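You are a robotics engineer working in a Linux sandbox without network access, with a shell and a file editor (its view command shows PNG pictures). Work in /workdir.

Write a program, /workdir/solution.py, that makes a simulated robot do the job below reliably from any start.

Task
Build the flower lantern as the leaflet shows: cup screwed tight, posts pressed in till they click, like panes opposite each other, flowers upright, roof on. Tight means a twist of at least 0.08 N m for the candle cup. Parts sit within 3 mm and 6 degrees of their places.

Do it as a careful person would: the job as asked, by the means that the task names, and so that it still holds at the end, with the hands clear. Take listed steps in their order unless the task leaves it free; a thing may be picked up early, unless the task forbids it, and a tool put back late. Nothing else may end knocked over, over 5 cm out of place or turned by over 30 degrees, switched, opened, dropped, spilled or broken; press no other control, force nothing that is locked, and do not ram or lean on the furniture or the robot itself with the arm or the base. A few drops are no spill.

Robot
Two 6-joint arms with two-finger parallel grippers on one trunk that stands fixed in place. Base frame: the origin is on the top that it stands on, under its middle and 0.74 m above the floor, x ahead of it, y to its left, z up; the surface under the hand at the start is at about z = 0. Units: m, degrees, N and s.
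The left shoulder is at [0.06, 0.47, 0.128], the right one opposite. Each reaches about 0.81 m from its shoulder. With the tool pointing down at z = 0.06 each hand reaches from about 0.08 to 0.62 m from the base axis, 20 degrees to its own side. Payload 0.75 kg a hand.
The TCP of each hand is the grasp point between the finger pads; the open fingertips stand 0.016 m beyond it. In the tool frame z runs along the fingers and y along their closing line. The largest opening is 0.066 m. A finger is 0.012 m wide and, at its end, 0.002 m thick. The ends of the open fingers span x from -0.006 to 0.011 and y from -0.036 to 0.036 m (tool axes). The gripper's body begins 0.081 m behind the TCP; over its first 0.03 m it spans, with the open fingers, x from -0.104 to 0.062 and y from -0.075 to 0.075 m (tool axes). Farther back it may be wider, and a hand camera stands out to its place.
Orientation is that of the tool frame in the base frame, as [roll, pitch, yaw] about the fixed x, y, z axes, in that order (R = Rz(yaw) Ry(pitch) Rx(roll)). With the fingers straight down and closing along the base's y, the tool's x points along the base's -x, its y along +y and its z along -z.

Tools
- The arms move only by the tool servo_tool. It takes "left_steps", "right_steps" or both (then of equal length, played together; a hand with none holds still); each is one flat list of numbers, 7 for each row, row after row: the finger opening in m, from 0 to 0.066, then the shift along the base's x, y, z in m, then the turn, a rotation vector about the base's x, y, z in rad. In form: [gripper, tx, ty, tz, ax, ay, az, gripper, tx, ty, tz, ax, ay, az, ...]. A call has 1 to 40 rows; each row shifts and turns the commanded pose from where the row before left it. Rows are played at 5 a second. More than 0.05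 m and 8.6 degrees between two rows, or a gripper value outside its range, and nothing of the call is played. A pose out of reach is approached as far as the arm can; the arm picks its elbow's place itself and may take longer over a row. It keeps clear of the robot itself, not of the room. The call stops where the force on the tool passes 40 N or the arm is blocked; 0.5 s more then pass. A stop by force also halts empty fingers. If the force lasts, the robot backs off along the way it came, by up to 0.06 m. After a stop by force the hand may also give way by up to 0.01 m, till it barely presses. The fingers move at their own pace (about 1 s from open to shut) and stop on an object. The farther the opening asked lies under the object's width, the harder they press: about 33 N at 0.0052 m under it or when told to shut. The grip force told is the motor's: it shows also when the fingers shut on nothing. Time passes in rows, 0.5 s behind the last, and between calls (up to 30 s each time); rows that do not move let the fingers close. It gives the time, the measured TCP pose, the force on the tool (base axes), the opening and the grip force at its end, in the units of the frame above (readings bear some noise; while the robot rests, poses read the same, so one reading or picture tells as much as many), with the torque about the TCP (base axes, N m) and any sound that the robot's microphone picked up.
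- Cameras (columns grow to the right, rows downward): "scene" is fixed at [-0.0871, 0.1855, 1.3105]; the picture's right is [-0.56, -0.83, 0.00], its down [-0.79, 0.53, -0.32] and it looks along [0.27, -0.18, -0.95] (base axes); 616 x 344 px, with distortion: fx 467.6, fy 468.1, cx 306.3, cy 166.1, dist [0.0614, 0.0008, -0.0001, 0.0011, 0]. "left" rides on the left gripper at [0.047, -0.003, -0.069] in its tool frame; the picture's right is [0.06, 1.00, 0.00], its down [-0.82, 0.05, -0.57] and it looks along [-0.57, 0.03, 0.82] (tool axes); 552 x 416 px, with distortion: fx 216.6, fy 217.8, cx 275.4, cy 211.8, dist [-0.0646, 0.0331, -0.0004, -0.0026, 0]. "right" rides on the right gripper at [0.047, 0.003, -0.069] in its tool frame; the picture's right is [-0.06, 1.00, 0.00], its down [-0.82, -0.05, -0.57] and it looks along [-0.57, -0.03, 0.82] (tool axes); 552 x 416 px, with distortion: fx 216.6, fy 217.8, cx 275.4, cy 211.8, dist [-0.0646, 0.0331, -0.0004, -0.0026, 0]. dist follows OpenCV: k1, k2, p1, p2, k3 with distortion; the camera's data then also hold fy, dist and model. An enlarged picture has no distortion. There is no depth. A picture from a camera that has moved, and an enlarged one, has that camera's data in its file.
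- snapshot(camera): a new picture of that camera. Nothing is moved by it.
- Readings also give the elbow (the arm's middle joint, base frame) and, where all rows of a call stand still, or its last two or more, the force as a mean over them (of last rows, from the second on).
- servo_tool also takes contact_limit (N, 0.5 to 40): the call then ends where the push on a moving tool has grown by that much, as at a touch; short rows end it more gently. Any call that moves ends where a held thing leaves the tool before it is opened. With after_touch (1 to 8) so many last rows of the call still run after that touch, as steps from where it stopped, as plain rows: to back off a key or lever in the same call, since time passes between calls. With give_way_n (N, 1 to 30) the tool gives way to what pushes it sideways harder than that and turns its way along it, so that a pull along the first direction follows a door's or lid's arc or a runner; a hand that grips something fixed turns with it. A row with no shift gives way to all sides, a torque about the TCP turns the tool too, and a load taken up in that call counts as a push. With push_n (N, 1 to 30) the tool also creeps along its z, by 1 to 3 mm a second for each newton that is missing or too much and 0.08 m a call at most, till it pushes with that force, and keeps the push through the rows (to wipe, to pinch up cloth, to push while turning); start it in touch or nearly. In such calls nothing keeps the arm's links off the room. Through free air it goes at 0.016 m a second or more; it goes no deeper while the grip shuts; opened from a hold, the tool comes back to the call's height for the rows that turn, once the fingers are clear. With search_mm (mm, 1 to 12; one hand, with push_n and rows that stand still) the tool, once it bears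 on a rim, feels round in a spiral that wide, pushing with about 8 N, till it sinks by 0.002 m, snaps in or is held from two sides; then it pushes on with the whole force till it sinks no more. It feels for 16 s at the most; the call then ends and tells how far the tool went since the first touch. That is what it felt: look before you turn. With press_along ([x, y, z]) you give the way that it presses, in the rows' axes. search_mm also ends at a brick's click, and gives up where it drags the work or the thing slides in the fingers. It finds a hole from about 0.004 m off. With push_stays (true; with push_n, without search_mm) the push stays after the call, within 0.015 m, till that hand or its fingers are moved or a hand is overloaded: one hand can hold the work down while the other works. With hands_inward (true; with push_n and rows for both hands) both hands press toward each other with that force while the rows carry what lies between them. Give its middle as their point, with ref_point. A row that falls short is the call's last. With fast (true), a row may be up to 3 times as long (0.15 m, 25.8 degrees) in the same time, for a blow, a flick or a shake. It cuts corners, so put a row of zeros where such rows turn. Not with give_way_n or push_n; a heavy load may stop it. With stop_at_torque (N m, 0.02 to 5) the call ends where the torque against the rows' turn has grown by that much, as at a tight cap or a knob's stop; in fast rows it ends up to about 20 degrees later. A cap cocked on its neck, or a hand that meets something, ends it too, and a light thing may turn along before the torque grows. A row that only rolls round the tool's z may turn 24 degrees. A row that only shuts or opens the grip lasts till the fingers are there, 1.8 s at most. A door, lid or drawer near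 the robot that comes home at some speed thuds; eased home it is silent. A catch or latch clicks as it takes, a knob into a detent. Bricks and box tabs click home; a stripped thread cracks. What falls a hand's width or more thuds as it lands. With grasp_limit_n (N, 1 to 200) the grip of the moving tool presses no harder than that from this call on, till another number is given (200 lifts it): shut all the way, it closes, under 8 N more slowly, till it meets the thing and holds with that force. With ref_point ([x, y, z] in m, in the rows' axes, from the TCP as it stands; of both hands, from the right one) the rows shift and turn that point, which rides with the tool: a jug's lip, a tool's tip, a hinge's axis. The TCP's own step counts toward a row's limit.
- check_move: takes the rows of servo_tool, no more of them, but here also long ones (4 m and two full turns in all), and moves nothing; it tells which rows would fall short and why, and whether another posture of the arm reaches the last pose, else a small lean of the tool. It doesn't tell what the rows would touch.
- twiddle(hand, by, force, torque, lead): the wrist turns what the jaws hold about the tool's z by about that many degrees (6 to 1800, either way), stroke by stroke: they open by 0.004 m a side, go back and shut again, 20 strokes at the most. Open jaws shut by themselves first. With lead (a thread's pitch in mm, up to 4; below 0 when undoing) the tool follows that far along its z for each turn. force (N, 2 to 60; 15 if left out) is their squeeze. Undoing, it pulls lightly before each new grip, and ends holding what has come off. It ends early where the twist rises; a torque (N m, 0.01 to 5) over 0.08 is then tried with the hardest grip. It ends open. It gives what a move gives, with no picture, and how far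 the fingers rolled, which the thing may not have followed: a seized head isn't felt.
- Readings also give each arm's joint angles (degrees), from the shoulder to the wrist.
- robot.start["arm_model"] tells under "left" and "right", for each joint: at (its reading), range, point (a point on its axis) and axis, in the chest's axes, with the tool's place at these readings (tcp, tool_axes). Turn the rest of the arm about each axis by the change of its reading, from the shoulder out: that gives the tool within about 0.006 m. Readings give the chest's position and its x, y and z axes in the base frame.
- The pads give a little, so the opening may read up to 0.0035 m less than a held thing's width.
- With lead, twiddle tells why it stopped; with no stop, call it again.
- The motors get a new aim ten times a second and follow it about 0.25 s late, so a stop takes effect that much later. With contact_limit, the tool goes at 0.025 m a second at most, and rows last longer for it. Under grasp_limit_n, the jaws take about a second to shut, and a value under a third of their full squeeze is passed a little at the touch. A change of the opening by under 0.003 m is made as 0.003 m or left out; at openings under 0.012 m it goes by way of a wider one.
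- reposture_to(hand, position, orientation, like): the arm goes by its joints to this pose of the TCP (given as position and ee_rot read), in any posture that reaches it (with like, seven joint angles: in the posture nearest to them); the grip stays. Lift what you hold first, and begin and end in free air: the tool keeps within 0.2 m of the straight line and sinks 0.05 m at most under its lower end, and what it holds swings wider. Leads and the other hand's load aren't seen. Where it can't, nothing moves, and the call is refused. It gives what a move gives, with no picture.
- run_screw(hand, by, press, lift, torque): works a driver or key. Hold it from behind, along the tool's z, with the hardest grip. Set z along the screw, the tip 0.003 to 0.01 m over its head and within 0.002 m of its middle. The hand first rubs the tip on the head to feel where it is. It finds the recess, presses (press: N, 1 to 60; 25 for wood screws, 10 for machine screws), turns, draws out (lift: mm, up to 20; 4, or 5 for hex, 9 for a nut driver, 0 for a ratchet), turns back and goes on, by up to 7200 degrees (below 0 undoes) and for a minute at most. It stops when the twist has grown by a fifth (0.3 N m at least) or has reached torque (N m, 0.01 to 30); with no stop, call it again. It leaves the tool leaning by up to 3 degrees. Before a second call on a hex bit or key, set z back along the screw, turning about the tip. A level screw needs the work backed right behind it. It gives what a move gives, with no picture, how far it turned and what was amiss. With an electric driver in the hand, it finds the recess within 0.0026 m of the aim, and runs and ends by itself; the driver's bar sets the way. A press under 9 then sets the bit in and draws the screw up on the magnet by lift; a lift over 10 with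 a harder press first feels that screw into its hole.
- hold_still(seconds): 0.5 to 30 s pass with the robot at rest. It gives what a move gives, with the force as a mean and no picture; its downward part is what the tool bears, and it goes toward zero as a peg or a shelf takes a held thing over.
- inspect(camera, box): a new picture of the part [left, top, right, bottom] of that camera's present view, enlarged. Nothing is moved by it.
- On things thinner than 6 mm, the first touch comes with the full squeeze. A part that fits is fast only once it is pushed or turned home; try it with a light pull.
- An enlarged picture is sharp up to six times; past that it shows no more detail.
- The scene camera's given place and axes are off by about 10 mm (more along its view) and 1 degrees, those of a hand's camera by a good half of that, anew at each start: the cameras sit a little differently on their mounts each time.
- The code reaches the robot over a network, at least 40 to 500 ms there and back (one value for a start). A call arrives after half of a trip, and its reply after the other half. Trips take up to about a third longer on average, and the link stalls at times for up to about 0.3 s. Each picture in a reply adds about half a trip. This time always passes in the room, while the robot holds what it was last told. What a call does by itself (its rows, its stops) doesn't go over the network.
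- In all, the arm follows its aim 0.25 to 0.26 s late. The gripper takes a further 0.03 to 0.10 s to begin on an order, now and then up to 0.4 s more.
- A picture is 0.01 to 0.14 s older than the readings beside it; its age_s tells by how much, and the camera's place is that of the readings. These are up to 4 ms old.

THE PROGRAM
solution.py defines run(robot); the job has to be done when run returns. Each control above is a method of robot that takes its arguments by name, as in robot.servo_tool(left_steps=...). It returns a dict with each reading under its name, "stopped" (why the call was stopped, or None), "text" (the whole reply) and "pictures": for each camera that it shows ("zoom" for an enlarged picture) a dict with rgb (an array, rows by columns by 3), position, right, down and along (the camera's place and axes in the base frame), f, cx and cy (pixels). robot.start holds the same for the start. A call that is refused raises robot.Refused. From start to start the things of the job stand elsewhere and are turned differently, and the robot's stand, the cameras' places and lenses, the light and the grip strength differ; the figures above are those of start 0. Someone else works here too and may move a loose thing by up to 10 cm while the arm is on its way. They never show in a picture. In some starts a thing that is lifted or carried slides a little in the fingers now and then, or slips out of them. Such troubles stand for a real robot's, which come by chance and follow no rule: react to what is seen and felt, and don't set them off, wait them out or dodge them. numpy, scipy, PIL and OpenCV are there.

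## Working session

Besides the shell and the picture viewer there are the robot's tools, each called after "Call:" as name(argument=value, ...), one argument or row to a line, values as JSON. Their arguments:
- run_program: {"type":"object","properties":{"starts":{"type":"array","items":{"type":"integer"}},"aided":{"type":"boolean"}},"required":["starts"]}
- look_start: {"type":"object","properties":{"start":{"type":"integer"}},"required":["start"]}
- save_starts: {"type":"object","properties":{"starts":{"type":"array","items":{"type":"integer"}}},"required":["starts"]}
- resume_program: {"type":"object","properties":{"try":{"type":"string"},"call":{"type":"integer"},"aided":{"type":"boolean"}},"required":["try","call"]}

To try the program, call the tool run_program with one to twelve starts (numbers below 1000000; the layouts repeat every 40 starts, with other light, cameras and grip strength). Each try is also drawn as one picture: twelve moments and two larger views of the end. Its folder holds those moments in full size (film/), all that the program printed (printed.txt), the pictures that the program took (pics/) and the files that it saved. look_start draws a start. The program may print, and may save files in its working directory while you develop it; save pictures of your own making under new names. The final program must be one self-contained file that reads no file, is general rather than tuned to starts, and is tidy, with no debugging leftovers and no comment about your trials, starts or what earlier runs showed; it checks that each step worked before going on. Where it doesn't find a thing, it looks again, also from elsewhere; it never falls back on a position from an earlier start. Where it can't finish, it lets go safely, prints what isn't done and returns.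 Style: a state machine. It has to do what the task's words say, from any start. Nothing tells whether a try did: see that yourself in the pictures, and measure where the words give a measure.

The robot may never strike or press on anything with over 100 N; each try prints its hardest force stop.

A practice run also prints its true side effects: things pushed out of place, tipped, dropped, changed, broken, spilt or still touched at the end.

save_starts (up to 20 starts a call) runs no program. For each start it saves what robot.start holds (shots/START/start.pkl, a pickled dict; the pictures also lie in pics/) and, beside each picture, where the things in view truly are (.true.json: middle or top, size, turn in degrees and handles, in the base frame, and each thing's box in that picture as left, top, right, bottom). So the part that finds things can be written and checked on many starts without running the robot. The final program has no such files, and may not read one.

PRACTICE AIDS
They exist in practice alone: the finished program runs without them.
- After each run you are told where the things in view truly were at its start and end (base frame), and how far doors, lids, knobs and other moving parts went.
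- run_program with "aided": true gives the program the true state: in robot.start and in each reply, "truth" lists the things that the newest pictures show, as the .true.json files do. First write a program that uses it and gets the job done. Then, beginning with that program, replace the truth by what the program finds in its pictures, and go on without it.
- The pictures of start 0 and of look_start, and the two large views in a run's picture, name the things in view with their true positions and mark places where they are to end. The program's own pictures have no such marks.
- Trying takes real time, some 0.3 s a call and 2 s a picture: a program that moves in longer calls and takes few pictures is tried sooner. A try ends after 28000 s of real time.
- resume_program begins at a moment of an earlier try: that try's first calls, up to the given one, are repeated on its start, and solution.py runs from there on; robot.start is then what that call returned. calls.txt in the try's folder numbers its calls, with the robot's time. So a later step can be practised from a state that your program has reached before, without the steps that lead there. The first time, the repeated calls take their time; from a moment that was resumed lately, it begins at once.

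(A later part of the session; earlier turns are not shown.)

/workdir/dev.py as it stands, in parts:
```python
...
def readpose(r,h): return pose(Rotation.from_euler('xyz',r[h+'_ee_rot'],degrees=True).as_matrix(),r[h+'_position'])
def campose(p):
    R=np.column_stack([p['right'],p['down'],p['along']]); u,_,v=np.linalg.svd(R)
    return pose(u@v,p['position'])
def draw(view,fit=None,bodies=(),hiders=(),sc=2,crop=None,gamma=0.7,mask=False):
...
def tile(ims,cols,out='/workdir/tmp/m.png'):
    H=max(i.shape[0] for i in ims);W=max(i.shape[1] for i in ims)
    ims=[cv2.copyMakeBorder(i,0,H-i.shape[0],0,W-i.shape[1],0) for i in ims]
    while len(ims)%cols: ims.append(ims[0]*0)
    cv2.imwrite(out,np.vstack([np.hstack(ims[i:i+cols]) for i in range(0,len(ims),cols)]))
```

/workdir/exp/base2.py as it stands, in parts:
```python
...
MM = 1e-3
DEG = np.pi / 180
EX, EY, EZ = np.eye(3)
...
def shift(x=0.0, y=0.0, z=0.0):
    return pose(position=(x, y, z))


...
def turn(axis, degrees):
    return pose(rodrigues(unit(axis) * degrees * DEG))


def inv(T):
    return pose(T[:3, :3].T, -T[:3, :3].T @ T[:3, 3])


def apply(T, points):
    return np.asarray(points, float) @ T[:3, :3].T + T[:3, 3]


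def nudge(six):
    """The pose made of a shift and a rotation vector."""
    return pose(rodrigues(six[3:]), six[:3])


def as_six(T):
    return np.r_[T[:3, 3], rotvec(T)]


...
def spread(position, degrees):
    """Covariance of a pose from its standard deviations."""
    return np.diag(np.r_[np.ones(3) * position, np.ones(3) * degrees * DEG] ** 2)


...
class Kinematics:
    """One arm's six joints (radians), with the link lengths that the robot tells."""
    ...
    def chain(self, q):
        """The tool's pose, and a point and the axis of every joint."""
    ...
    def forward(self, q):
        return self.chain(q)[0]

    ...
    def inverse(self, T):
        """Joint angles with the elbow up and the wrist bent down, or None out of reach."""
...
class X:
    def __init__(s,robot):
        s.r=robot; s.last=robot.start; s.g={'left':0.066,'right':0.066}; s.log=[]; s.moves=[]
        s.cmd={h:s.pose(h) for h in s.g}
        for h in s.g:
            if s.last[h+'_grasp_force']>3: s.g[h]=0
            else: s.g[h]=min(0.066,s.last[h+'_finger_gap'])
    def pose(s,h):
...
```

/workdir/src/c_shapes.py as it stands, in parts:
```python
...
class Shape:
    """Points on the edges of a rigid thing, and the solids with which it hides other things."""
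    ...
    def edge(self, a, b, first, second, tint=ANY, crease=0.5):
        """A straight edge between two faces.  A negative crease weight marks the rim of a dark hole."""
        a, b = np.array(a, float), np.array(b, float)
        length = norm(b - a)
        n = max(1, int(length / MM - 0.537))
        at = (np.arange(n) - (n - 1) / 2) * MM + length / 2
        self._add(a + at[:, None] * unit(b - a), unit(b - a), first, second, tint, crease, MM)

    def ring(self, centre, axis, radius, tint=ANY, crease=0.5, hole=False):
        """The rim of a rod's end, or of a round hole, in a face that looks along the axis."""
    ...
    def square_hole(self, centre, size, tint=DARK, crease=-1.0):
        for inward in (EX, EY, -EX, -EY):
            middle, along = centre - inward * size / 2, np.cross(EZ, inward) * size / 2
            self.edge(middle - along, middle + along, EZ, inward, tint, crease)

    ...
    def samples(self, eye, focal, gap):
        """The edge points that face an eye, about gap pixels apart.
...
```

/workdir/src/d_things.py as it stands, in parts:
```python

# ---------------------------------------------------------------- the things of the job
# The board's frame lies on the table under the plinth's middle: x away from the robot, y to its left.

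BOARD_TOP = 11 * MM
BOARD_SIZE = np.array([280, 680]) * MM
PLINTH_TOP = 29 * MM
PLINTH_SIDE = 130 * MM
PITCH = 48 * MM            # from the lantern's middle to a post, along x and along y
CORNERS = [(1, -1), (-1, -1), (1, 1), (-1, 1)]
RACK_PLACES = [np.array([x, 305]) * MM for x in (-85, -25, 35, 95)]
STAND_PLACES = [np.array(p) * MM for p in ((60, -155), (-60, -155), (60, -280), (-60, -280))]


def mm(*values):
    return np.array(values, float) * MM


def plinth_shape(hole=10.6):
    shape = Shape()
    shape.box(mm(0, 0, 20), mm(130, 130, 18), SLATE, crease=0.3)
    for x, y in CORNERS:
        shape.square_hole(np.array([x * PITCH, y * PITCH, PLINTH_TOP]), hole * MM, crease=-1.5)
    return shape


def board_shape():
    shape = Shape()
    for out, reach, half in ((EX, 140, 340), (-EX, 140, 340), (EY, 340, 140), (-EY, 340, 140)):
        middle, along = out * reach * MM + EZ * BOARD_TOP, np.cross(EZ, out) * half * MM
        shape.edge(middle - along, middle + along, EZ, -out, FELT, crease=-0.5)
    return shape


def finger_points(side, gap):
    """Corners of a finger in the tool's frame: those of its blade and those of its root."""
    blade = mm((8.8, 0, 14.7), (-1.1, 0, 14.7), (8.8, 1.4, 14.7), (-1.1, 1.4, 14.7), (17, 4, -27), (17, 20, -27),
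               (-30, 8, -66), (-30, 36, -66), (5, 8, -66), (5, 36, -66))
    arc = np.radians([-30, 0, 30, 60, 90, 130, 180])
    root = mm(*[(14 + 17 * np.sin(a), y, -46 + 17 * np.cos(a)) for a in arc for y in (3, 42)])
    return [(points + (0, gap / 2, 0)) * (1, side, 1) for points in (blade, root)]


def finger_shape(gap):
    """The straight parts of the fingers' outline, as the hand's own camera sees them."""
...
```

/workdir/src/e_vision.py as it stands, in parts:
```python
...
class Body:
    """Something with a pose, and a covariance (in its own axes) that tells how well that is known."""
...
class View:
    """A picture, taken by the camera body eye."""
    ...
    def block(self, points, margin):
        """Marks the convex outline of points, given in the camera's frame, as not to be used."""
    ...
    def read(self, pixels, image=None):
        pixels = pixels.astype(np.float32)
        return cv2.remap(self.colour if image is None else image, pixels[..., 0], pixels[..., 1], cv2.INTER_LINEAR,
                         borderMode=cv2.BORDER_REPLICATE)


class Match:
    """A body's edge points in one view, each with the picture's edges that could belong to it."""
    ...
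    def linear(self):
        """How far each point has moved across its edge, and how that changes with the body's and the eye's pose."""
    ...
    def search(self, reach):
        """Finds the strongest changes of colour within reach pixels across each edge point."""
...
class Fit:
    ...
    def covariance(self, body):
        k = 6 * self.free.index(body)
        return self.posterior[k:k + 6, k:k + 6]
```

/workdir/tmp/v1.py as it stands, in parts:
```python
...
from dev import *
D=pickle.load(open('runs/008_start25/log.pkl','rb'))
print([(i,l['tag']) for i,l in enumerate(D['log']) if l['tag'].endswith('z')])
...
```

View /workdir/tmp/m.png

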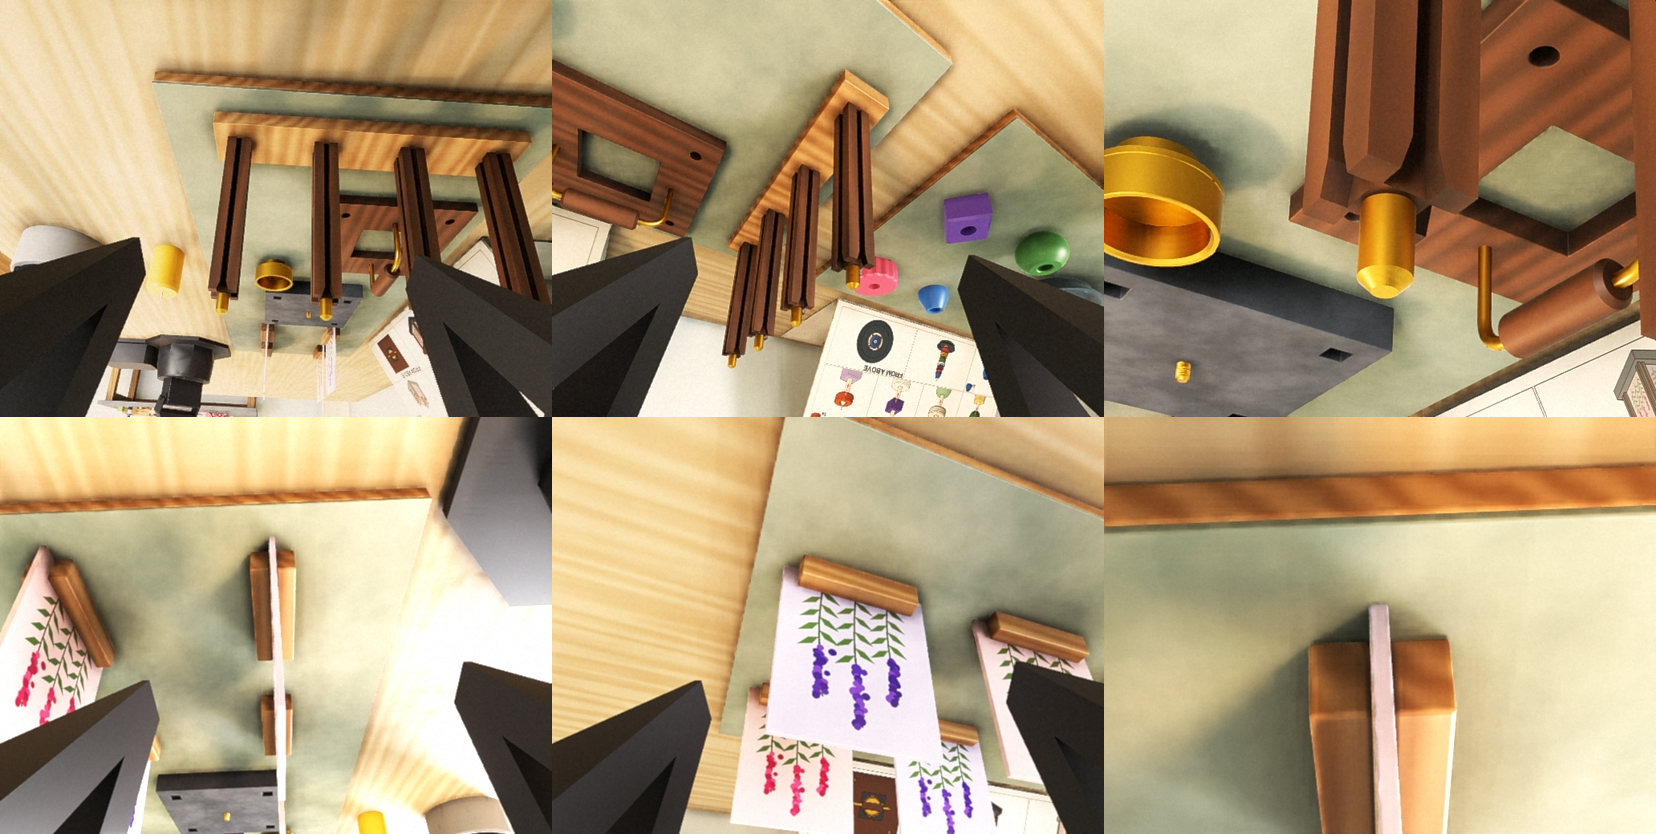

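```bash
cd /workdir; cat > tmp/bundle.py <<'E'
import sys,time; sys.path.insert(0,'/workdir')
from dev import *
P=dict(pl_side=130,pl_top=29,pl_bot=11,hole=10.6,pitch=48,stud_r=3.5,stud_top=38,
 fx=140,fy=340,fz=11,
 rk_x=5,rk_y=305,rk_l=210,rk_w=30,rk_top=23,
 po_side=16,po_top=127,po_gr=4,pin_r=3.5,pin_top=136.5,pin_tip=2,
 pa_w=87,pa_t=3,pa_h=112,
 st_l=70,st_w=18,st_top=25,
 ro_side=130,ro_t=8,ro_win=50,ro_hole=4,ro_pitch=48,gr_r=8,gr_l=23,gr_z=50,wi_y=40,wi_r=2,
 cu_r=23,cu_in=20,cu_h=26,cu_low=8,cu_br=14,cu_floor=11,
 ca_r=19,ca_h=54,ca_top=56,ca_tr=17)
def S_plinth(p):
    s=Shape(); s.box(mm(0,0,(p['pl_top']+p['pl_bot'])/2),mm(p['pl_side'],p['pl_side'],p['pl_top']-p['pl_bot']),SLATE,crease=0.5)
    for x,y in CORNERS: s.square_hole(mm(x*p['pitch'],y*p['pitch'],p['pl_top']),p['hole']*MM,crease=-1.5)
    s.rod(mm(0,0,p['pl_top']),mm(0,0,p['stud_top']),p['stud_r']*MM,BRASS,ends=(False,True))
    return s
def S_board(p):
    s=Shape()
    for out,reach,half in((EX,p['fx'],340),(-EX,p['fx'],340),(EY,p['fy'],140),(-EY,p['fy'],140)):
        m,a=out*reach*MM+EZ*p['fz']*MM,np.cross(EZ,out)*half*MM
        s.edge(m-a,m+a,EZ,-out,FELT,crease=-0.5)
    return s
def S_rack(p):
    s=Shape(); s.box(mm(p['rk_x'],p['rk_y'],(11+p['rk_top'])/2),mm(p['rk_l'],p['rk_w'],p['rk_top']-11),BEECH); return s
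def S_stand(p):
    s=Shape(); s.box(mm(0,0,(11+p['st_top'])/2),mm(p['st_w'],p['st_l'],p['st_top']-11),BEECH); return s
def S_post(p):
    s=Shape(); h=p['po_side']/2; g=p['po_gr']/2
    s.box(mm(0,0,(12+p['po_top'])/2),mm(2*h,2*h,p['po_top']-12),WALNUT,skip=[(2,-1),(2,1)])
    for out in(EX,EY,-EX,-EY):
        t=np.cross(EZ,out)
        for k in(-1,1):
            a=(out*h+t*k*g)*MM; s.edge(a+mm(0,0,20),a+mm(0,0,118),out,-k*t,DARK,crease=-0.7)
            a=(out*h+EZ*p['po_top'])*MM; s.edge(a+t*k*4.2*MM,a+t*k*7.9*MM,EZ,out,WALNUT)
    s.rod(mm(0,0,p['po_top']),mm(0,0,p['pin_top']),p['pin_r']*MM,BRASS,ends=(False,True))
    s.ring(mm(0,0,139),EZ,p['pin_tip']*MM,BRASS)
    return s
def S_pane(p):
    s=Shape(); s.box(mm(0,0,p['pa_h']/2),mm(p['pa_t'],p['pa_w'],p['pa_h']),PAPER,crease=0.1); return s
def S_roof(p):
    s=Shape(); s.box(mm(0,0,p['ro_t']/2),mm(p['ro_side'],p['ro_side'],p['ro_t']),WALNUT)
    s.square_hole(mm(0,0,p['ro_t']),p['ro_win']*MM,ANY,-1)
    for x,y in CORNERS: s.ring(mm(x*p['ro_pitch'],y*p['ro_pitch'],p['ro_t']),EZ,p['ro_hole']*MM,DARK,-1,hole=True)
    s.rod(mm(0,-p['gr_l'],p['gr_z']),mm(0,p['gr_l'],p['gr_z']),p['gr_r']*MM,ANY)
    for k in(-1,1): s.rod(mm(0,k*p['wi_y'],p['ro_t']),mm(0,k*p['wi_y'],40),p['wi_r']*MM,BRASS,ends=(False,False))
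    return s
def S_cup(p):
    s=Shape(); s.rod(mm(0,0,p['cu_low']),mm(0,0,p['cu_h']),p['cu_r']*MM,BRASS)
    s.rod(mm(0,0,0),mm(0,0,p['cu_low']),p['cu_br']*MM,BRASS,ends=(True,False))
    s.ring(mm(0,0,p['cu_h']),EZ,p['cu_in']*MM,ANY,-1,hole=True)
    return s
def S_candle(p):
    s=Shape(); s.rod(mm(0,0,0),mm(0,0,p['ca_h']),p['ca_r']*MM,BRASS); s.ring(mm(0,0,p['ca_top']),EZ,p['ca_tr']*MM,BRASS); return s
def mount(D,h):
    L=[l for l in D['log'] if l['tag'].startswith('finger') and l['cam']==h][:6]
    N=nudge(np.mean([as_six(inv(readpose(l['read'],h))@campose(l['pic'])) for l in D['log'] if l['cam']==h],0))
    eye=Body(None,N.copy(),spread(5*MM,0.6))
    Fit([(View(l['pic'],eye),Body(finger_shape(l['read'][h+'_finger_gap']),np.eye(4))) for l in L],[eye],tries=3000)
    return N,eye.T
def mask(v,M,gap):
    for s in(-1,1):
        for Q in finger_points(s,gap): v.block(apply(inv(M),Q),3*v.focal[0]/216)
D=pickle.load(open('runs/008_start25/log.pkl','rb'))
W=shift(0.313,-0.1)
def cv(p,z,tilt,yaw): return np.diag(np.array([p*MM,p*MM,z*MM,tilt*DEG,tilt*DEG,yaw*DEG])**2)
B=[]
def add(f,T,cov=None): b=Body(f(P),T,cov); b.f=f; b.T0=T.copy(); B.append(b); return b
add(S_plinth,W);add(S_board,W);add(S_rack,W)
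for q in RACK_PLACES: add(S_post,W@shift(*q,0.011),cv(.3,.02,.2,1))
for q in STAND_PLACES: add(S_stand,W@shift(*q)); add(S_pane,W@shift(*q,0.011),cv(.3,.02,.5,.3))
add(S_roof,shift(0.368,0.08,0.011),cv(.3,.02,.01,.5));add(S_cup,shift(0.258,0.007,0.011),cv(.3,.02,.01,.01));add(S_candle,shift(0.126,0.004,0),cv(.3,.02,.01,.01))
MT={h:mount(D,h) for h in('left','right')}
eyes=[]
for l,z in zip(D['log'][::2],D['log'][1::2]):
    if l['tag']=='finger': continue
    N,M=MT[l['cam']]; tool=campose(l['pic'])@inv(N)
    eye=Body(None,tool@M,spread(7*MM,2.5)); eye.T0=eye.T.copy(); eye.tool=tool; eye.M=M; eye.l=l
    eye.views=[View(l['pic'],eye),View(z['pic'],eye)]
    for v in eye.views: mask(v,M,0.066)
    f=Fit([(eye.views[0],b) for b in B],[eye],B,tries=6000)
    sup=sum(f.support[b]*f.count[b] for b in B)/sum(f.count.values())
    print(l['tag'],round(sup,2),end='; ')
    if sup>0.5: eyes.append(eye)
keys=list(P); free=eyes+[b for b in B if b.cov is not None]; P0=dict(P)
n=6*len(free)+len(keys)
for it,width in enumerate([3,2,2,1.5,1.2,1,1]):
    H=np.zeros((n,n));g=np.zeros(n);rs=[]
    for k,b in enumerate(free):
        S=np.linalg.inv(b.cov);H[6*k:6*k+6,6*k:6*k+6]+=S;g[6*k:6*k+6]-=S@as_six(inv(b.T0)@b.T)
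    for j,k in enumerate(keys): H[6*len(free)+j,6*len(free)+j]+=1/3**2; g[6*len(free)+j]-=(P[k]-P0[k])/9
    alt={}
    for b in B:
        if b.f not in alt:
            base=b.f(P); alt[b.f]=[base,{}]; base.samples(np.ones(3),1,1)
            for j,k in enumerate(keys):
                s=b.f({**P,k:P[k]+1e-5}); s.samples(np.ones(3),1,1)
                if not np.array_equal(s._table,base._table) or str(s.outlines)!=str(base.outlines) or any(not(np.array_equal(x[0],y[0]) and np.array_equal(x[1],y[1]) and x[2]==y[2]) for x,y in zip(s.outlines,base.outlines)): alt[b.f][1][j]=s
        b.shape=alt[b.f][0]
    for e in eyes:
        for v in e.views:
            for b in B:
                m=Match(v,b,B)
                if len(m.at)<3: continue
                zoom=v.focal[0]/216
                m.search(np.full(len(m.at),3+2*width*max(1,zoom/2)))
                w0=width*max(1,zoom/2)**.7
                like=m.strength*np.exp(-.5*(m.offsets/w0)**2);tot=like.sum(1);w=m.weight*tot/(tot+.08)/w0**2;pull=(like*m.offsets).sum(1)/(tot+1e-12)
                _,jb,je=m.linear();J=np.zeros((len(w),n))
                k=free.index(e);J[:,6*k:6*k+6]=je
                if b in free: k=free.index(b);J[:,6*k:6*k+6]=jb
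                for j,s in alt[b.f][1].items():
                    b.shape=s;m1=Match(v,b,B);b.shape=alt[b.f][0]
                    if len(m1.at)==len(m.at): J[:,6*len(free)+j]=np.clip(((m1.at-m.at)*m.normal).sum(1)/1e-5,-50,50)
                H+=J.T@(J*w[:,None]);g+=J.T@(w*pull);rs+=list(pull[like.max(1)>.2])
    d=np.linalg.solve(H,g)
    for k,b in enumerate(free): b.T=b.T@nudge(d[6*k:6*k+6])
    for j,k in enumerate(keys): P[k]+=d[6*len(free)+j]*1.3
    print(it,len(rs),np.std(rs))
sd=np.sqrt(np.diag(np.linalg.inv(H)))[6*len(free):]
print(', '.join(f'{k}={P[k]:.2f}±{s:.2f}' for k,s in zip(keys,sd)))
for b in B:
    b.shape=b.f(P)
    if b.cov is not None: print(b.f.__name__,as_six(inv(b.T0)@b.T)*[1e3,1e3,1e3,57,57,57])
pickle.dump([dict(h=e.l['cam'],tool=e.tool,true=e.T@inv(e.M),M=e.M,l=e.l) for e in eyes],open('tmp/kin8.pkl','wb'))
ims=[]
for tag,k in(('plinth',0),('roof',1),('cup',2),('posttop',0),('pane',2),('post',2)):
    E=[e for e in eyes if e.l['tag']==tag]
    if E: ims.append(draw(E[min(k,len(E)-1)].views[1],bodies=B,hiders=B,sc=1.15))
tile(ims,3)
E
time python tmp/bundle.py
```

```text
plinth 0.83; plinth 0.79; plinth 0.82; roof 0.78; roof 0.88; roof 0.79; roof 0.87; roof 0.84; cup 0.85; cup 0.87; cup 0.84; cup 0.84; candle 0.9; candle 0.86; candle 0.92; post 0.86; post 0.84; post 0.84; post 0.86; post 0.8; posttop 0.86; posttop 0.77; pane 0.81; pane 0.79; pane 0.8; pane 0.69; pane 0.8; pane 0.83; stand 0.78; stand 0.73; plinth 0.81; plinth 0.81; plinth 0.83; 0 52587 1.2581577976019813
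1 51936 0.8708457694299058
2 52249 0.7568006853678532
3 51006 0.6341119679976233
4 49661 0.5536262407206837
5 48500 0.5001672798066403
6 48534 0.4868888928375217
pl_side=129.93±0.04, pl_top=30.19±0.04, pl_bot=10.76±0.05, hole=10.10±0.04, pitch=48.05±0.02, stud_r=3.05±0.07, stud_top=37.68±0.14, fx=140.41±0.03, fy=340.30±0.05, fz=9.79±0.04, rk_x=4.92±0.09, rk_y=305.20±0.06, rk_l=214.81±0.17, rk_w=35.01±0.04, rk_top=21.16±0.06, po_side=15.94±0.01, po_top=126.65±0.06, po_gr=3.40±0.02, pin_r=3.51±0.02, pin_top=136.93±0.05, pin_tip=1.73±0.04, pa_w=87.12±0.05, pa_t=3.10±0.04, pa_h=111.77±0.08, st_l=69.57±0.09, st_w=23.71±0.04, st_top=25.76±0.06, ro_side=129.83±0.04, ro_t=9.15±0.04, ro_win=53.97±0.06, ro_hole=3.63±0.04, ro_pitch=47.95±0.04, gr_r=7.85±0.03, gr_l=22.11±0.05, gr_z=49.64±0.06, wi_y=40.12±0.04, wi_r=2.15±0.03, cu_r=22.71±0.02, cu_in=20.53±0.02, cu_h=25.57±0.05, cu_low=8.95±0.06, cu_br=14.15±0.09, cu_floor=11.00±3.00, ca_r=18.87±0.03, ca_h=52.01±0.10, ca_top=54.67±0.09, ca_tr=17.05±0.04
S_post [-0.025  0.011  0.    -0.081  0.014  0.26 ]
S_post [ 0.05   0.12  -0.005  0.022  0.005 -0.438]
S_post [ 0.029  0.052 -0.004 -0.036  0.057  0.102]
S_post [ 0.163  0.091 -0.009 -0.038  0.017 -0.314]
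S_pane [-0.278  0.046  0.     0.219 -0.017 -0.124]
S_pane [-0.169  0.007  0.002  0.127 -0.087  0.063]
S_pane [-0.206 -0.127  0.006  0.061 -0.09   0.137]
S_pane [-0.163 -0.116 -0.001 -0.061 -0.118 -0.264]
S_roof [ 0.002  0.106 -0.012  0.001  0.004  0.005]
S_cup [-0.026 -0.03  -0.006 -0.003 -0.006  0.   ]
S_candle [ 0.067 -0.482  0.031 -0.006 -0.002 -0.   ]
real	1m7.983s
user	2m8.505s
sys	0m0.413s
```

View /workdir/tmp/m.png

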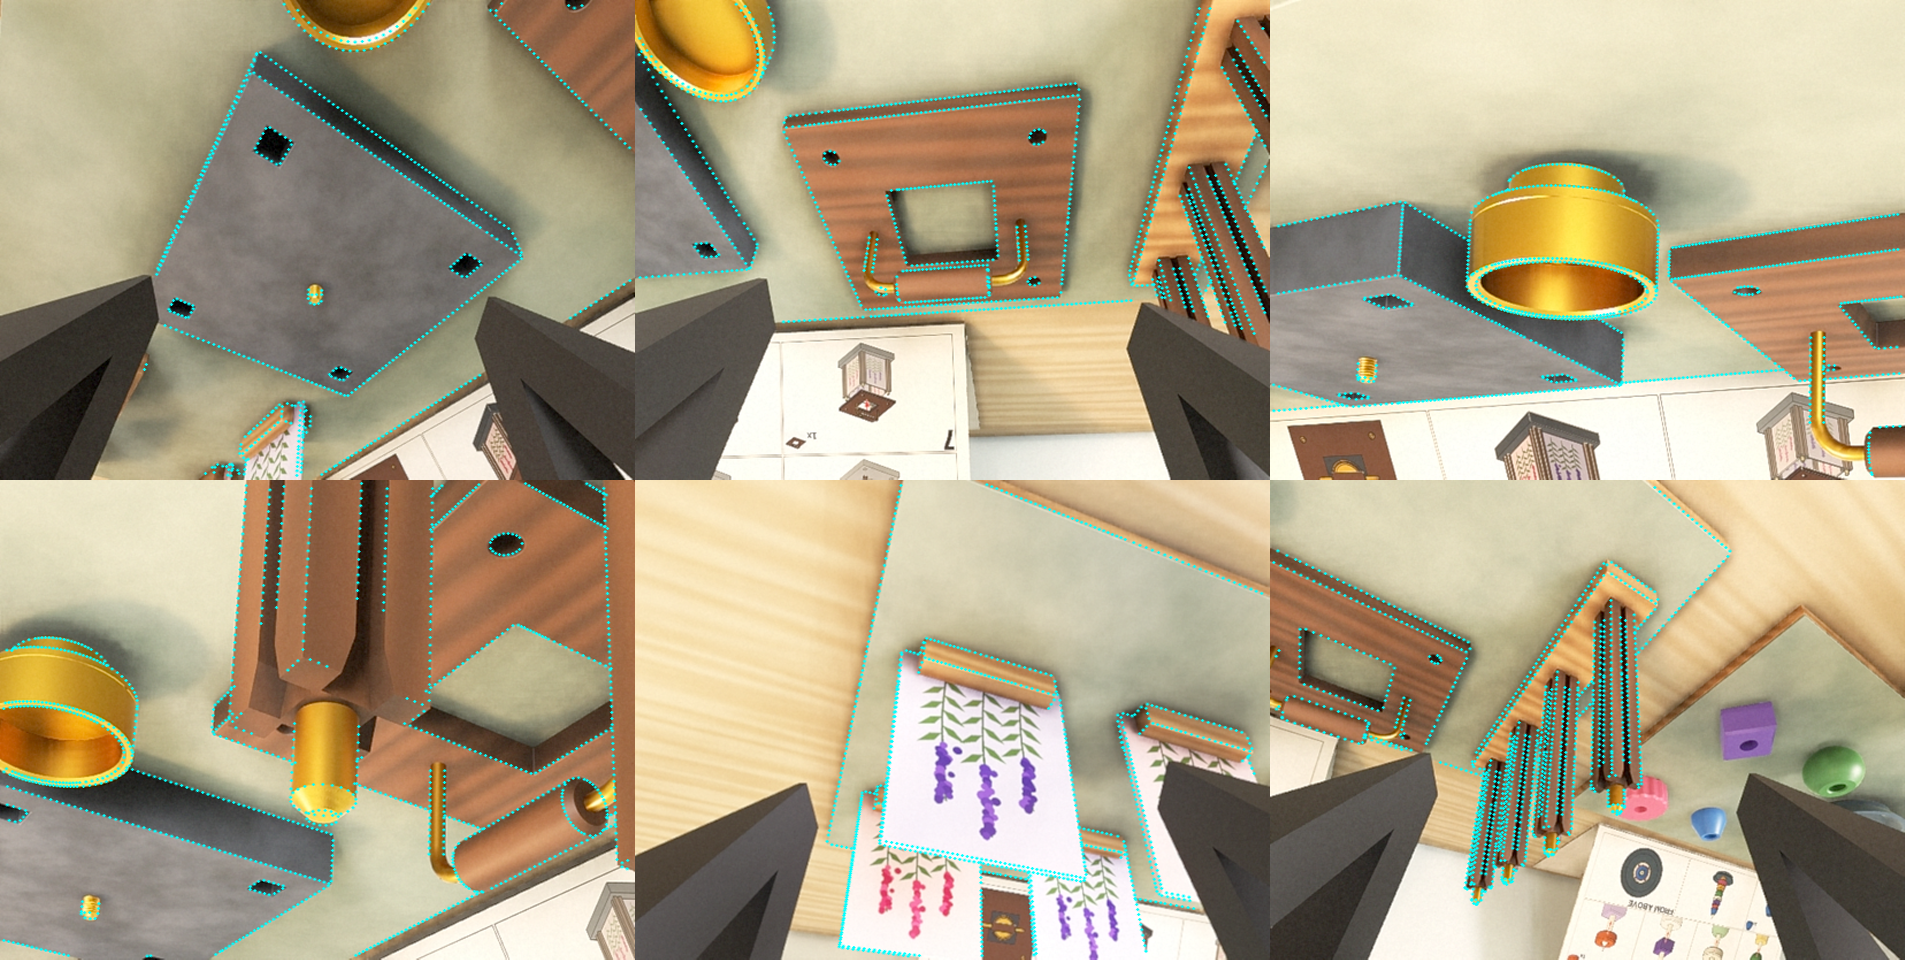

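```bash
cd /workdir; python - <<'E'
s=open('src/d_things.py').read()
i=s.index('def finger_points')
head='''

# ---------------------------------------------------------------- the things of the job
# The board's frame lies on the table under the plinth's middle: x away from the robot, y to its left.
# A part's frame lies in the middle of its foot, with z up.

BOARD_TOP = 10.8 * MM
BOARD_HALF = np.array([140, 340]) * MM
PLINTH_TOP = 30.4 * MM
STUD_TOP = 38.6 * MM
PITCH = 48 * MM            # from the lantern's middle to a post, along x and along y
CORNERS = [(1, -1), (-1, -1), (1, 1), (-1, 1)]
RACK_PLACES = [np.array([x, 305]) * MM for x in (-85, -25, 35, 95)]
STAND_PLACES = [np.array(p) * MM for p in ((60, -155), (-60, -155), (60, -280), (-60, -280))]


def mm(*values):
    return np.array(values, float) * MM


def board_shape():
    """The felt's rim, with the rack and the stands that are fixed to it."""
    shape = Shape()
    for out, reach, half in ((EX, 140.4, 340), (-EX, 140.4, 340), (EY, 340.3, 140), (-EY, 340.3, 140)):
        middle, along = (out * reach + EZ * 9.9) * MM, np.cross(EZ, out) * half * MM
        shape.edge(middle - along, middle + along, EZ, -out, FELT, crease=-0.4)
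    shape.box(mm(5, 305, 16), mm(215, 35, 10.4), BEECH, crease=0.3)
    for x, y in STAND_PLACES:
        shape.box((x, y, 18.3 * MM), mm(23.7, 69.6, 15), BEECH, crease=0.3)
    return shape


def plinth_shape():
    shape = Shape()
    shape.box(mm(0, 0, 20.5), mm(130, 130, 19.5), SLATE)
    for x, y in CORNERS:
        shape.square_hole(np.array([x * PITCH, y * PITCH, PLINTH_TOP]), 10.2 * MM, crease=-1.5)
    shape.rod(EZ * PLINTH_TOP, mm(0, 0, 37.7), 3.05 * MM, BRASS, ends=(False, True))
    return shape


def cup_shape():
    shape = Shape()
    shape.rod(mm(0, 0, 9), mm(0, 0, 25.7), 22.75 * MM, BRASS)
    shape.rod(mm(0, 0, 0), mm(0, 0, 9), 14.1 * MM, BRASS, ends=(True, False))
    shape.ring(mm(0, 0, 25.7), EZ, 20.5 * MM, ANY, crease=-1.0, hole=True)
    return shape


def candle_shape():
    shape = Shape()
    shape.rod(mm(0, 0, 0), mm(0, 0, 52.2), 18.9 * MM, BRASS)
    shape.ring(mm(0, 0, 54.8), EZ, 17 * MM, BRASS)
    return shape


def post_shape():
    shape = Shape()
    shape.box(mm(0, 0, 69.4), mm(16, 16, 114.8), WALNUT, skip=[(2, -1), (2, 1)])
    for out, side in itertools.product((EX, EY, -EX, -EY), (-1, 1)):
        across = np.cross(EZ, out) * side
        lip, top = (out * 8 + across * 1.7) * MM, (out * 8 + EZ * 126.8) * MM
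        shape.edge(lip + mm(0, 0, 20), lip + mm(0, 0, 118), out, -across, DARK, crease=-0.7)
        shape.edge(top + across * 4.2 * MM, top + across * 7.9 * MM, EZ, out, WALNUT)
    shape.rod(mm(0, 0, 126.8), mm(0, 0, 137), 3.5 * MM, BRASS, ends=(False, True))
    shape.ring(mm(0, 0, 139), EZ, 1.75 * MM, BRASS)
    return shape


def pane_shape():
    shape = Shape()
    shape.box(mm(0, 0, 56), mm(3.05, 87.1, 112), PAPER, crease=0.1)
    return shape


def roof_shape():
    shape = Shape()
    shape.box(mm(0, 0, 4.7), mm(129.9, 129.9, 9.4), WALNUT)
    shape.square_hole(mm(0, 0, 9.4), 54 * MM, ANY)
    for x, y in CORNERS:
        shape.ring(np.array([x * PITCH, y * PITCH, 9.4 * MM]), EZ, 3.65 * MM, DARK, crease=-1.0, hole=True)
    shape.rod(mm(0, -22.1, 49.9), mm(0, 22.1, 49.9), 7.85 * MM)
    for side in (-1, 1):
        shape.rod(mm(0, side * 40.1, 9.4), mm(0, side * 40.1, 40), 2.15 * MM, BRASS, ends=(False, False))
    return shape


'''
open('src/d_things.py','w').write(head+s[i:])
E
cat >> dev.py <<'E'
def mount(D,h):
    L=[l for l in D['log'] if l['tag'].startswith('finger') and l['cam']==h][:6]
    N=nudge(np.mean([as_six(inv(readpose(l['read'],h))@campose(l['pic'])) for l in D['log'] if l['cam']==h],0))
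    eye=Body(None,N.copy(),spread(5*MM,0.6))
    Fit([(View(l['pic'],eye),Body(finger_shape(l['read'][h+'_finger_gap']),np.eye(4))) for l in L],[eye],tries=3000)
    return N,eye.T
def mask(v,M,gap):
    for s in(-1,1):
        for Q in finger_points(s,gap): v.block(apply(inv(M),Q),3*v.focal[0]/216)
E
cat > tmp/kin2.py <<'E'
import sys,time; sys.path.insert(0,'/workdir')
from dev import *
out=[]
for run in('006_start3','006_start12','006_start25','008_start25'):
    D=pickle.load(open(f'runs/{run}/log.pkl','rb'))
    t=[t for t in D['start']['truth'] if 'plinth' in t['name']][0]
    W=shift(*t['centre'][:2])@turn(EZ,t['yaw']+90)
    B=[Body(plinth_shape(),W),Body(board_shape(),W)]+[Body(post_shape(),W@shift(*q,BOARD_TOP)) for q in RACK_PLACES]+[Body(pane_shape(),W@shift(*q,BOARD_TOP)) for q in STAND_PLACES]
    for h in('left','right'):
        N,M=mount(D,h); K=Kinematics(D['start'],h)
        for l in D['log']:
            if l['box'] is not None or l['tag'].startswith('finger') or l['cam']!=h: continue
            tool=campose(l['pic'])@inv(N)
            eye=Body(None,tool@M,spread(7*MM,2.5));v=View(l['pic'],eye);mask(v,M,0.066)
            f=Fit([(v,b) for b in B],[eye],B,tries=6000,rounds=3)
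            sup=sum(f.support[b]*f.count[b] for b in B)/max(1,sum(f.count.values()))
            mv=[K.inverse(readpose(m['read'],h)) for m in D['moves'][:l['nmove']]]
            out.append(dict(run=run,h=h,tool=tool,eye=eye.T,M=M,sup=sup,cov=f.covariance(eye),K=K.__dict__,q=K.inverse(tool),hist=mv[-3:],n=sum(f.count.values())))
print(np.sort([o['sup'] for o in out])[::6])
pickle.dump(out,open('tmp/kin2.pkl','wb'))
E
time python tmp/kin2.py
cat > tmp/kin3.py <<'E'
import sys,time; sys.path.insert(0,'/workdir')
from dev import *
from scipy.optimize import least_squares
O=[o for o in pickle.load(open('tmp/kin2.pkl','rb')) if o['sup']>0.6 and o['n']>100]
def KK(o): K=Kinematics.__new__(Kinematics); K.__dict__=o['K']; return K
def grav(K,q):
    T,pts,ax=K.chain(q)
    ms=[(0.8,1,pts[1]*.35+pts[2]*.65),(0.32,2,pts[2]*.7+pts[3]*.3),(0.5,3,pts[2]*.2+pts[3]*.8),(0.8,5,pts[3]+T[:3,2]*0.09+T[:3,0]*-0.01)]
    return np.array([sum(ax[j]@np.cross(c-pts[j],-9.81*m*EZ) for m,k,c in ms if k>=j) for j in range(6)])
for run in sorted({o['run'] for o in O}):
  for h in('left','right'):
    S=[o for o in O if o['run']==run and o['h']==h]; K=KK(S[0])
    G=[grav(K,o['q']) for o in S]
    def res(x,model):
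        r=[]
        for o,g in zip(S,G):
            d=x[:6]*DEG
            if 'g' in model: d=d+x[6:12]*g*DEG
            if 's' in model: d=d+x[24:30]*np.tanh(g/0.05)*DEG
            T=K.forward(o['q']+d)
            if 'b' in model: T=shift(*K.shoulder)@nudge(x[12:18]*[MM,MM,MM,DEG,DEG,DEG])@shift(*-K.shoulder)@T
            if 't' in model: T=T@nudge(x[18:24]*[MM,MM,MM,DEG,DEG,DEG])
            e=as_six(inv(T@o['M'])@o['eye']); r.append(e/[MM,MM,MM,DEG*.2,DEG*.2,DEG*.2])
        return np.r_[np.ravel(r),x/3]
    print(run,h,len(S))
    for model in('','g','gb','gbt','gbts'):
        f=least_squares(res,np.zeros(30),args=(model,)); r=f.fun[:-30].reshape(-1,6)
        print('   ',model.ljust(5),'rms',r.std(0)*[1,1,1,.2,.2,.2],*( ('off',f.x[:6].round(1),'sag',f.x[6:12].round(2),'base',f.x[12:18].round(1),'tool',f.x[18:24].round(1)) if model=='gbt' else ()),*(('sign',f.x[24:].round(2)) if model=='gbts' else ()))
E
python tmp/kin3.py
```

```text
[0.734 0.776 0.802 0.814 0.82  0.826 0.831 0.834 0.843 0.846 0.85  0.861 0.865 0.869 0.876 0.881 0.886 0.886 0.891 0.893 0.896 0.901 0.904 0.911 0.919 0.927 0.933 0.951]
006_start12 left 22
          rms [1.37  1.456 1.001 0.18  0.235 0.138]
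    g     rms [1.341 1.421 0.976 0.133 0.219 0.153]
    gb    rms [0.761 1.025 0.814 0.075 0.109 0.067]
    gbt   rms [0.707 0.977 0.798 0.075 0.102 0.061] off [ 0.4 -0.1 -1.6 -3.2 -1.5  0.4] sag [ 0.    0.04  0.46 -0.37 -0.94  0.04] base [-4.4 -4.6 -1.8  0.2 -0.3 -0.4] tool [ 0.   0.7 -0.6 -0.  -0.1 -0.4]
    gbts  rms [0.716 0.975 0.801 0.074 0.1   0.057] sign [ 0.   -0.05 -0.89 -0.06 -0.02  0.03]
006_start12 right 22
          rms [0.904 1.375 1.945 0.217 0.222 0.256]
    g     rms [0.928 1.271 1.848 0.207 0.219 0.235]
    gb    rms [0.839 1.053 1.596 0.199 0.218 0.212]
    gbt   rms [0.734 1.104 1.5   0.181 0.215 0.208] off [ 0.2  0.5  4.  -1.9  0.5 -0.6] sag [ 0.   -0.06 -1.04 -0.83  0.45 -0.95] base [ 3.5  1.1  0.4 -0.9 -0.1  0.2] tool [ 0.9 -0.5  0.3 -0.2 -0.1 -0.6]
    gbts  rms [0.733 1.102 1.499 0.179 0.217 0.205] sign [-0.    0.25  2.17  0.03  0.07 -0.24]
006_start25 left 22
          rms [0.559 0.466 0.361 0.086 0.088 0.083]
    g     rms [0.47  0.407 0.341 0.088 0.086 0.093]
    gb    rms [0.347 0.407 0.376 0.087 0.05  0.052]
    gbt   rms [0.314 0.412 0.323 0.08  0.049 0.05 ] off [ 0.   0.1  0.1 -0.1  0.3 -0. ] sag [-0.    0.01 -0.07 -0.08  0.11  0.15] base [ 0.4 -0.1 -0.9  0.  -0.  -0. ] tool [-0.5  0.   0.9 -0.  -0.1  0. ]
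    gbts  rms [0.316 0.413 0.326 0.079 0.048 0.048] sign [-0.    0.05  0.06  0.03  0.01  0.01]
006_start25 right 22
          rms [0.635 0.433 0.487 0.105 0.153 0.091]
    g     rms [0.619 0.464 0.433 0.113 0.154 0.085]
    gb    rms [0.406 0.372 0.184 0.096 0.091 0.059]
    gbt   rms [0.258 0.284 0.14  0.042 0.05  0.042] off [ 0.2  0.3  0.6 -1.6  0.3 -0.7] sag [ 0.    0.   -0.15  0.23  0.01  0.03] base [-0.2  0.7 -1.  -0.3 -0.5  0.2] tool [-1.   0.5  0.1 -0.2 -0.2 -0.7]
    gbts  rms [0.262 0.284 0.137 0.042 0.048 0.043] sign [-0.    0.18  0.37 -0.02 -0.    0.12]
006_start3 left 22
          rms [0.965 1.29  1.277 0.226 0.23  0.191]
    g     rms [0.944 1.386 1.246 0.182 0.19  0.166]
    gb    rms [0.775 0.963 1.088 0.169 0.165 0.133]
    gbt   rms [0.781 0.873 1.097 0.161 0.169 0.128] off [ 0.4 -0.2  3.5 -3.   0.8 -0. ] sag [ 0.    0.01 -0.91 -0.16  0.4  -0.14] base [ 1.8 -3.7 -0.4  0.3  0.2 -0.4] tool [-0.5  0.7  1.2  0.  -0.1  0. ]
    gbts  rms [0.801 0.863 1.107 0.156 0.164 0.125] sign [-0.   -0.08  1.85 -0.02 -0.11 -0.03]
006_start3 right 22
          rms [1.373 1.931 2.352 0.348 0.366 0.339]
    g     rms [1.379 1.986 1.909 0.393 0.354 0.291]
    gb    rms [1.291 1.915 1.748 0.367 0.358 0.268]
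    gbt   rms [1.116 1.861 1.624 0.295 0.326 0.258] off [ 0.1 -1.2 -2.5  1.9 -1.2  2.8] sag [-0.    0.14  0.78  0.73  0.57  1.85] base [ 4.1 -5.2  0.4  0.3  0.4  0.1] tool [-0.4  1.7  1.6  0.  -0.6  2.8]
    gbts  rms [1.106 1.875 1.614 0.29  0.326 0.252] sign [ 0.   -0.58 -1.08  0.07  0.01  0.86]
008_start25 left 22
          rms [0.445 0.567 0.404 0.111 0.075 0.087]
    g     rms [0.435 0.541 0.361 0.102 0.074 0.1  ]
    gb    rms [0.325 0.428 0.382 0.088 0.058 0.058]
    gbt   rms [0.289 0.393 0.364 0.082 0.059 0.057] off [-0.  -0.1  0.1 -0.1  0.4 -0.1] sag [ 0.    0.01 -0.06 -0.33 -0.05  0.02] base [ 0.2 -0.6 -2.   0.   0.   0. ] tool [-0.2  0.2  0.5  0.   0.1  0.1]
    gbts  rms [0.289 0.405 0.366 0.078 0.057 0.052] sign [ 0.   -0.04  0.04  0.07 -0.    0.15]
008_start25 right 11
          rms [0.632 0.635 0.46  0.217 0.165 0.133]
    g     rms [0.744 0.587 0.355 0.106 0.182 0.153]
    gb    rms [0.737 0.356 0.346 0.088 0.104 0.103]
    gbt   rms [0.338 0.296 0.324 0.056 0.065 0.057] off [ 0.3  0.9 -0.2 -1.6  0.3 -0.6] sag [ 0.   -0.03  0.    0.41  0.15 -0.04] base [ 0.1 -0.6 -0.5 -0.  -0.7  0.3] tool [-1.7  0.5  1.6 -0.2 -0.1 -0.6]
    gbts  rms [0.295 0.314 0.279 0.049 0.056 0.054] sign [ 0.   -0.09  0.02 -0.07  0.05 -0.68]
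real	0m17.008s
user	0m32.677s
sys	0m0.364s
```

```bash
cd /workdir; cat > tmp/kin4.py <<'E'
import sys,time; sys.path.insert(0,'/workdir')
from dev import *
from scipy.optimize import least_squares
exec(open('tmp/kin3.py').read().split('for run in')[0].split('least_squares\n',1)[1])
def feats(o,g,model):
    q=o['q'];F=[np.ones(6)]
    if 'g' in model: F.append(g)
    if 'l' in model: F.append(q-np.array([0.8,0.2,1.4,0,1.6,0]))
    if 'q' in model: F.append((q-np.array([0.8,0.2,1.4,0,1.6,0]))**2)
    if 'd' in model:
        H=[x for x in o['hist'] if x is not None]; F.append(np.tanh((H[-1]-H[-2])/0.02))
    if 's' in model: F.append(np.tanh(g/0.03))
    return np.array(F)
for run in('006_start12','006_start3'):
  for h in('left','right'):
    S=[o for o in O if o['run']==run and o['h']==h]; K=KK(S[0]); G=[grav(K,o['q']) for o in S]
    print(run,h)
    for model in('','g','l','d','s','lq','gl','ld','glqd'):
        F=[feats(o,g,model) for o,g in zip(S,G)]
        def res(x):
            r=[]
            for o,f in zip(S,F):
                T=K.forward(o['q']+(x[12:].reshape(-1,6)*f).sum(0)*DEG)
                T=shift(*K.shoulder)@nudge(x[:6]*[MM,MM,MM,DEG,DEG,DEG])@shift(*-K.shoulder)@T@nudge(x[6:12]*[MM,MM,MM,DEG,DEG,DEG])
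                r.append(as_six(inv(T@o['M'])@o['eye'])/[MM,MM,MM,DEG*.2,DEG*.2,DEG*.2])
            return np.r_[np.ravel(r),x/np.r_[3,3,3,.4,.4,.4,1,1,1,.3,.3,.3,[3]*(len(x)-12)]]
        n=12+6*len(F[0]);f=least_squares(res,np.zeros(n)); r=f.fun[:-n].reshape(-1,6)
        print('   ',model.ljust(5),'rms',(r.std(0)*[1,1,1,.2,.2,.2]).round(2),*([f.x[12:].reshape(-1,6).round(2).tolist()] if model in('l','d','lq') else []))
E
python tmp/kin4.py
```

```text
006_start12 left
          rms [0.72 0.98 0.81 0.11 0.11 0.07]
    g     rms [0.71 0.98 0.8  0.07 0.1  0.06]
    l     rms [0.7  0.93 0.75 0.09 0.09 0.07] [[0.87, 0.39, 0.03, -3.19, -1.61, 0.78], [-0.04, 0.5, 0.64, 0.25, 0.7, -0.01]]
    d     rms [0.75 0.9  0.77 0.09 0.11 0.07] [[0.82, 0.29, 0.25, -3.19, -1.63, 0.73], [-0.05, 0.09, 0.12, -0.02, 0.1, -0.0]]
    s     rms [0.75 0.99 0.82 0.1  0.1  0.06]
    lq    rms [0.71 0.92 0.73 0.08 0.09 0.06] [[0.86, 0.37, 0.02, -3.2, -1.55, 0.79], [0.12, 0.61, 0.65, 0.24, 0.64, 0.0], [-0.19, 0.02, -0.18, -0.18, 0.36, -0.01]]
    gl    rms [0.7  0.93 0.75 0.08 0.09 0.07]
    ld    rms [0.71 0.85 0.72 0.07 0.1  0.08]
    glqd  rms [0.72 0.84 0.71 0.07 0.1  0.07]
006_start12 right
          rms [0.76 1.2  1.61 0.21 0.24 0.21]
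    g     rms [0.75 1.09 1.52 0.18 0.22 0.21]
    l     rms [0.78 1.15 1.56 0.2  0.21 0.21] [[0.42, 0.44, -0.03, -1.86, 0.62, -1.25], [-0.05, 0.1, -0.08, 0.43, 0.13, -0.02]]
    d     rms [0.64 1.15 1.59 0.22 0.21 0.21] [[0.36, 0.72, -0.12, -1.8, 0.65, -1.31], [-0.01, 0.12, 0.12, 0.02, 0.12, 0.01]]
    s     rms [0.73 1.19 1.58 0.21 0.22 0.21]
    lq    rms [0.76 0.99 1.46 0.17 0.21 0.2 ] [[0.49, 0.72, -0.18, -1.93, 0.5, -1.24], [-0.56, -0.07, 0.28, 0.15, -0.32, -0.03], [0.49, -0.93, 1.23, -0.26, -0.91, 0.0]]
    gl    rms [0.73 1.08 1.49 0.17 0.21 0.21]
    ld    rms [0.68 1.15 1.54 0.2  0.21 0.21]
    glqd  rms [0.68 0.97 1.43 0.17 0.2  0.19]
006_start3 left
          rms [0.73 0.97 1.1  0.23 0.22 0.17]
    g     rms [0.78 0.87 1.11 0.16 0.17 0.13]
    l     rms [0.75 0.76 1.01 0.19 0.17 0.15] [[0.87, 0.4, -0.11, -3.01, 0.71, -0.02], [-0.33, 0.41, 0.1, 0.03, 0.5, -0.07]]
    d     rms [0.78 0.88 1.03 0.21 0.2  0.16] [[0.72, 0.29, -0.29, -2.9, 0.83, -0.12], [-0.01, 0.14, 0.12, 0.02, 0.16, -0.04]]
    s     rms [0.81 0.97 1.13 0.2  0.2  0.17]
    lq    rms [0.74 0.53 0.77 0.14 0.15 0.1 ] [[0.92, 0.42, -0.14, -2.99, 0.4, -0.05], [-0.68, 0.14, 0.16, 0.1, 0.6, -0.04], [0.19, 0.47, 0.36, 0.09, 0.12, -0.01]]
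    gl    rms [0.75 0.52 0.73 0.15 0.15 0.12]
    ld    rms [0.77 0.72 0.97 0.18 0.16 0.14]
    glqd  rms [0.73 0.54 0.67 0.12 0.14 0.1 ]
006_start3 right
          rms [1.17 1.81 1.74 0.31 0.33 0.27]
    g     rms [1.12 1.87 1.64 0.3  0.33 0.25]
    l     rms [1.17 1.79 1.71 0.31 0.32 0.26] [[0.48, -0.01, 0.39, 1.76, -1.33, 5.65], [-0.49, 0.01, -0.19, -0.55, -0.36, -0.13]]
    d     rms [1.13 1.81 1.68 0.31 0.33 0.25] [[0.28, -0.59, 0.52, 1.92, -1.25, 5.49], [0.03, 0.08, -0.04, 0.05, -0.05, -0.04]]
    s     rms [1.14 1.83 1.7  0.31 0.33 0.25]
    lq    rms [1.13 1.77 1.63 0.27 0.31 0.26] [[0.45, -0.34, 0.49, 1.94, -1.21, 5.6], [-0.88, 0.97, -0.4, -0.74, -0.41, -0.07], [0.77, -1.35, -0.23, -2.6, 0.26, -0.02]]
    gl    rms [1.15 1.76 1.63 0.29 0.32 0.25]
    ld    rms [1.14 1.79 1.65 0.3  0.31 0.25]
    glqd  rms [1.11 1.77 1.59 0.26 0.31 0.26]
```

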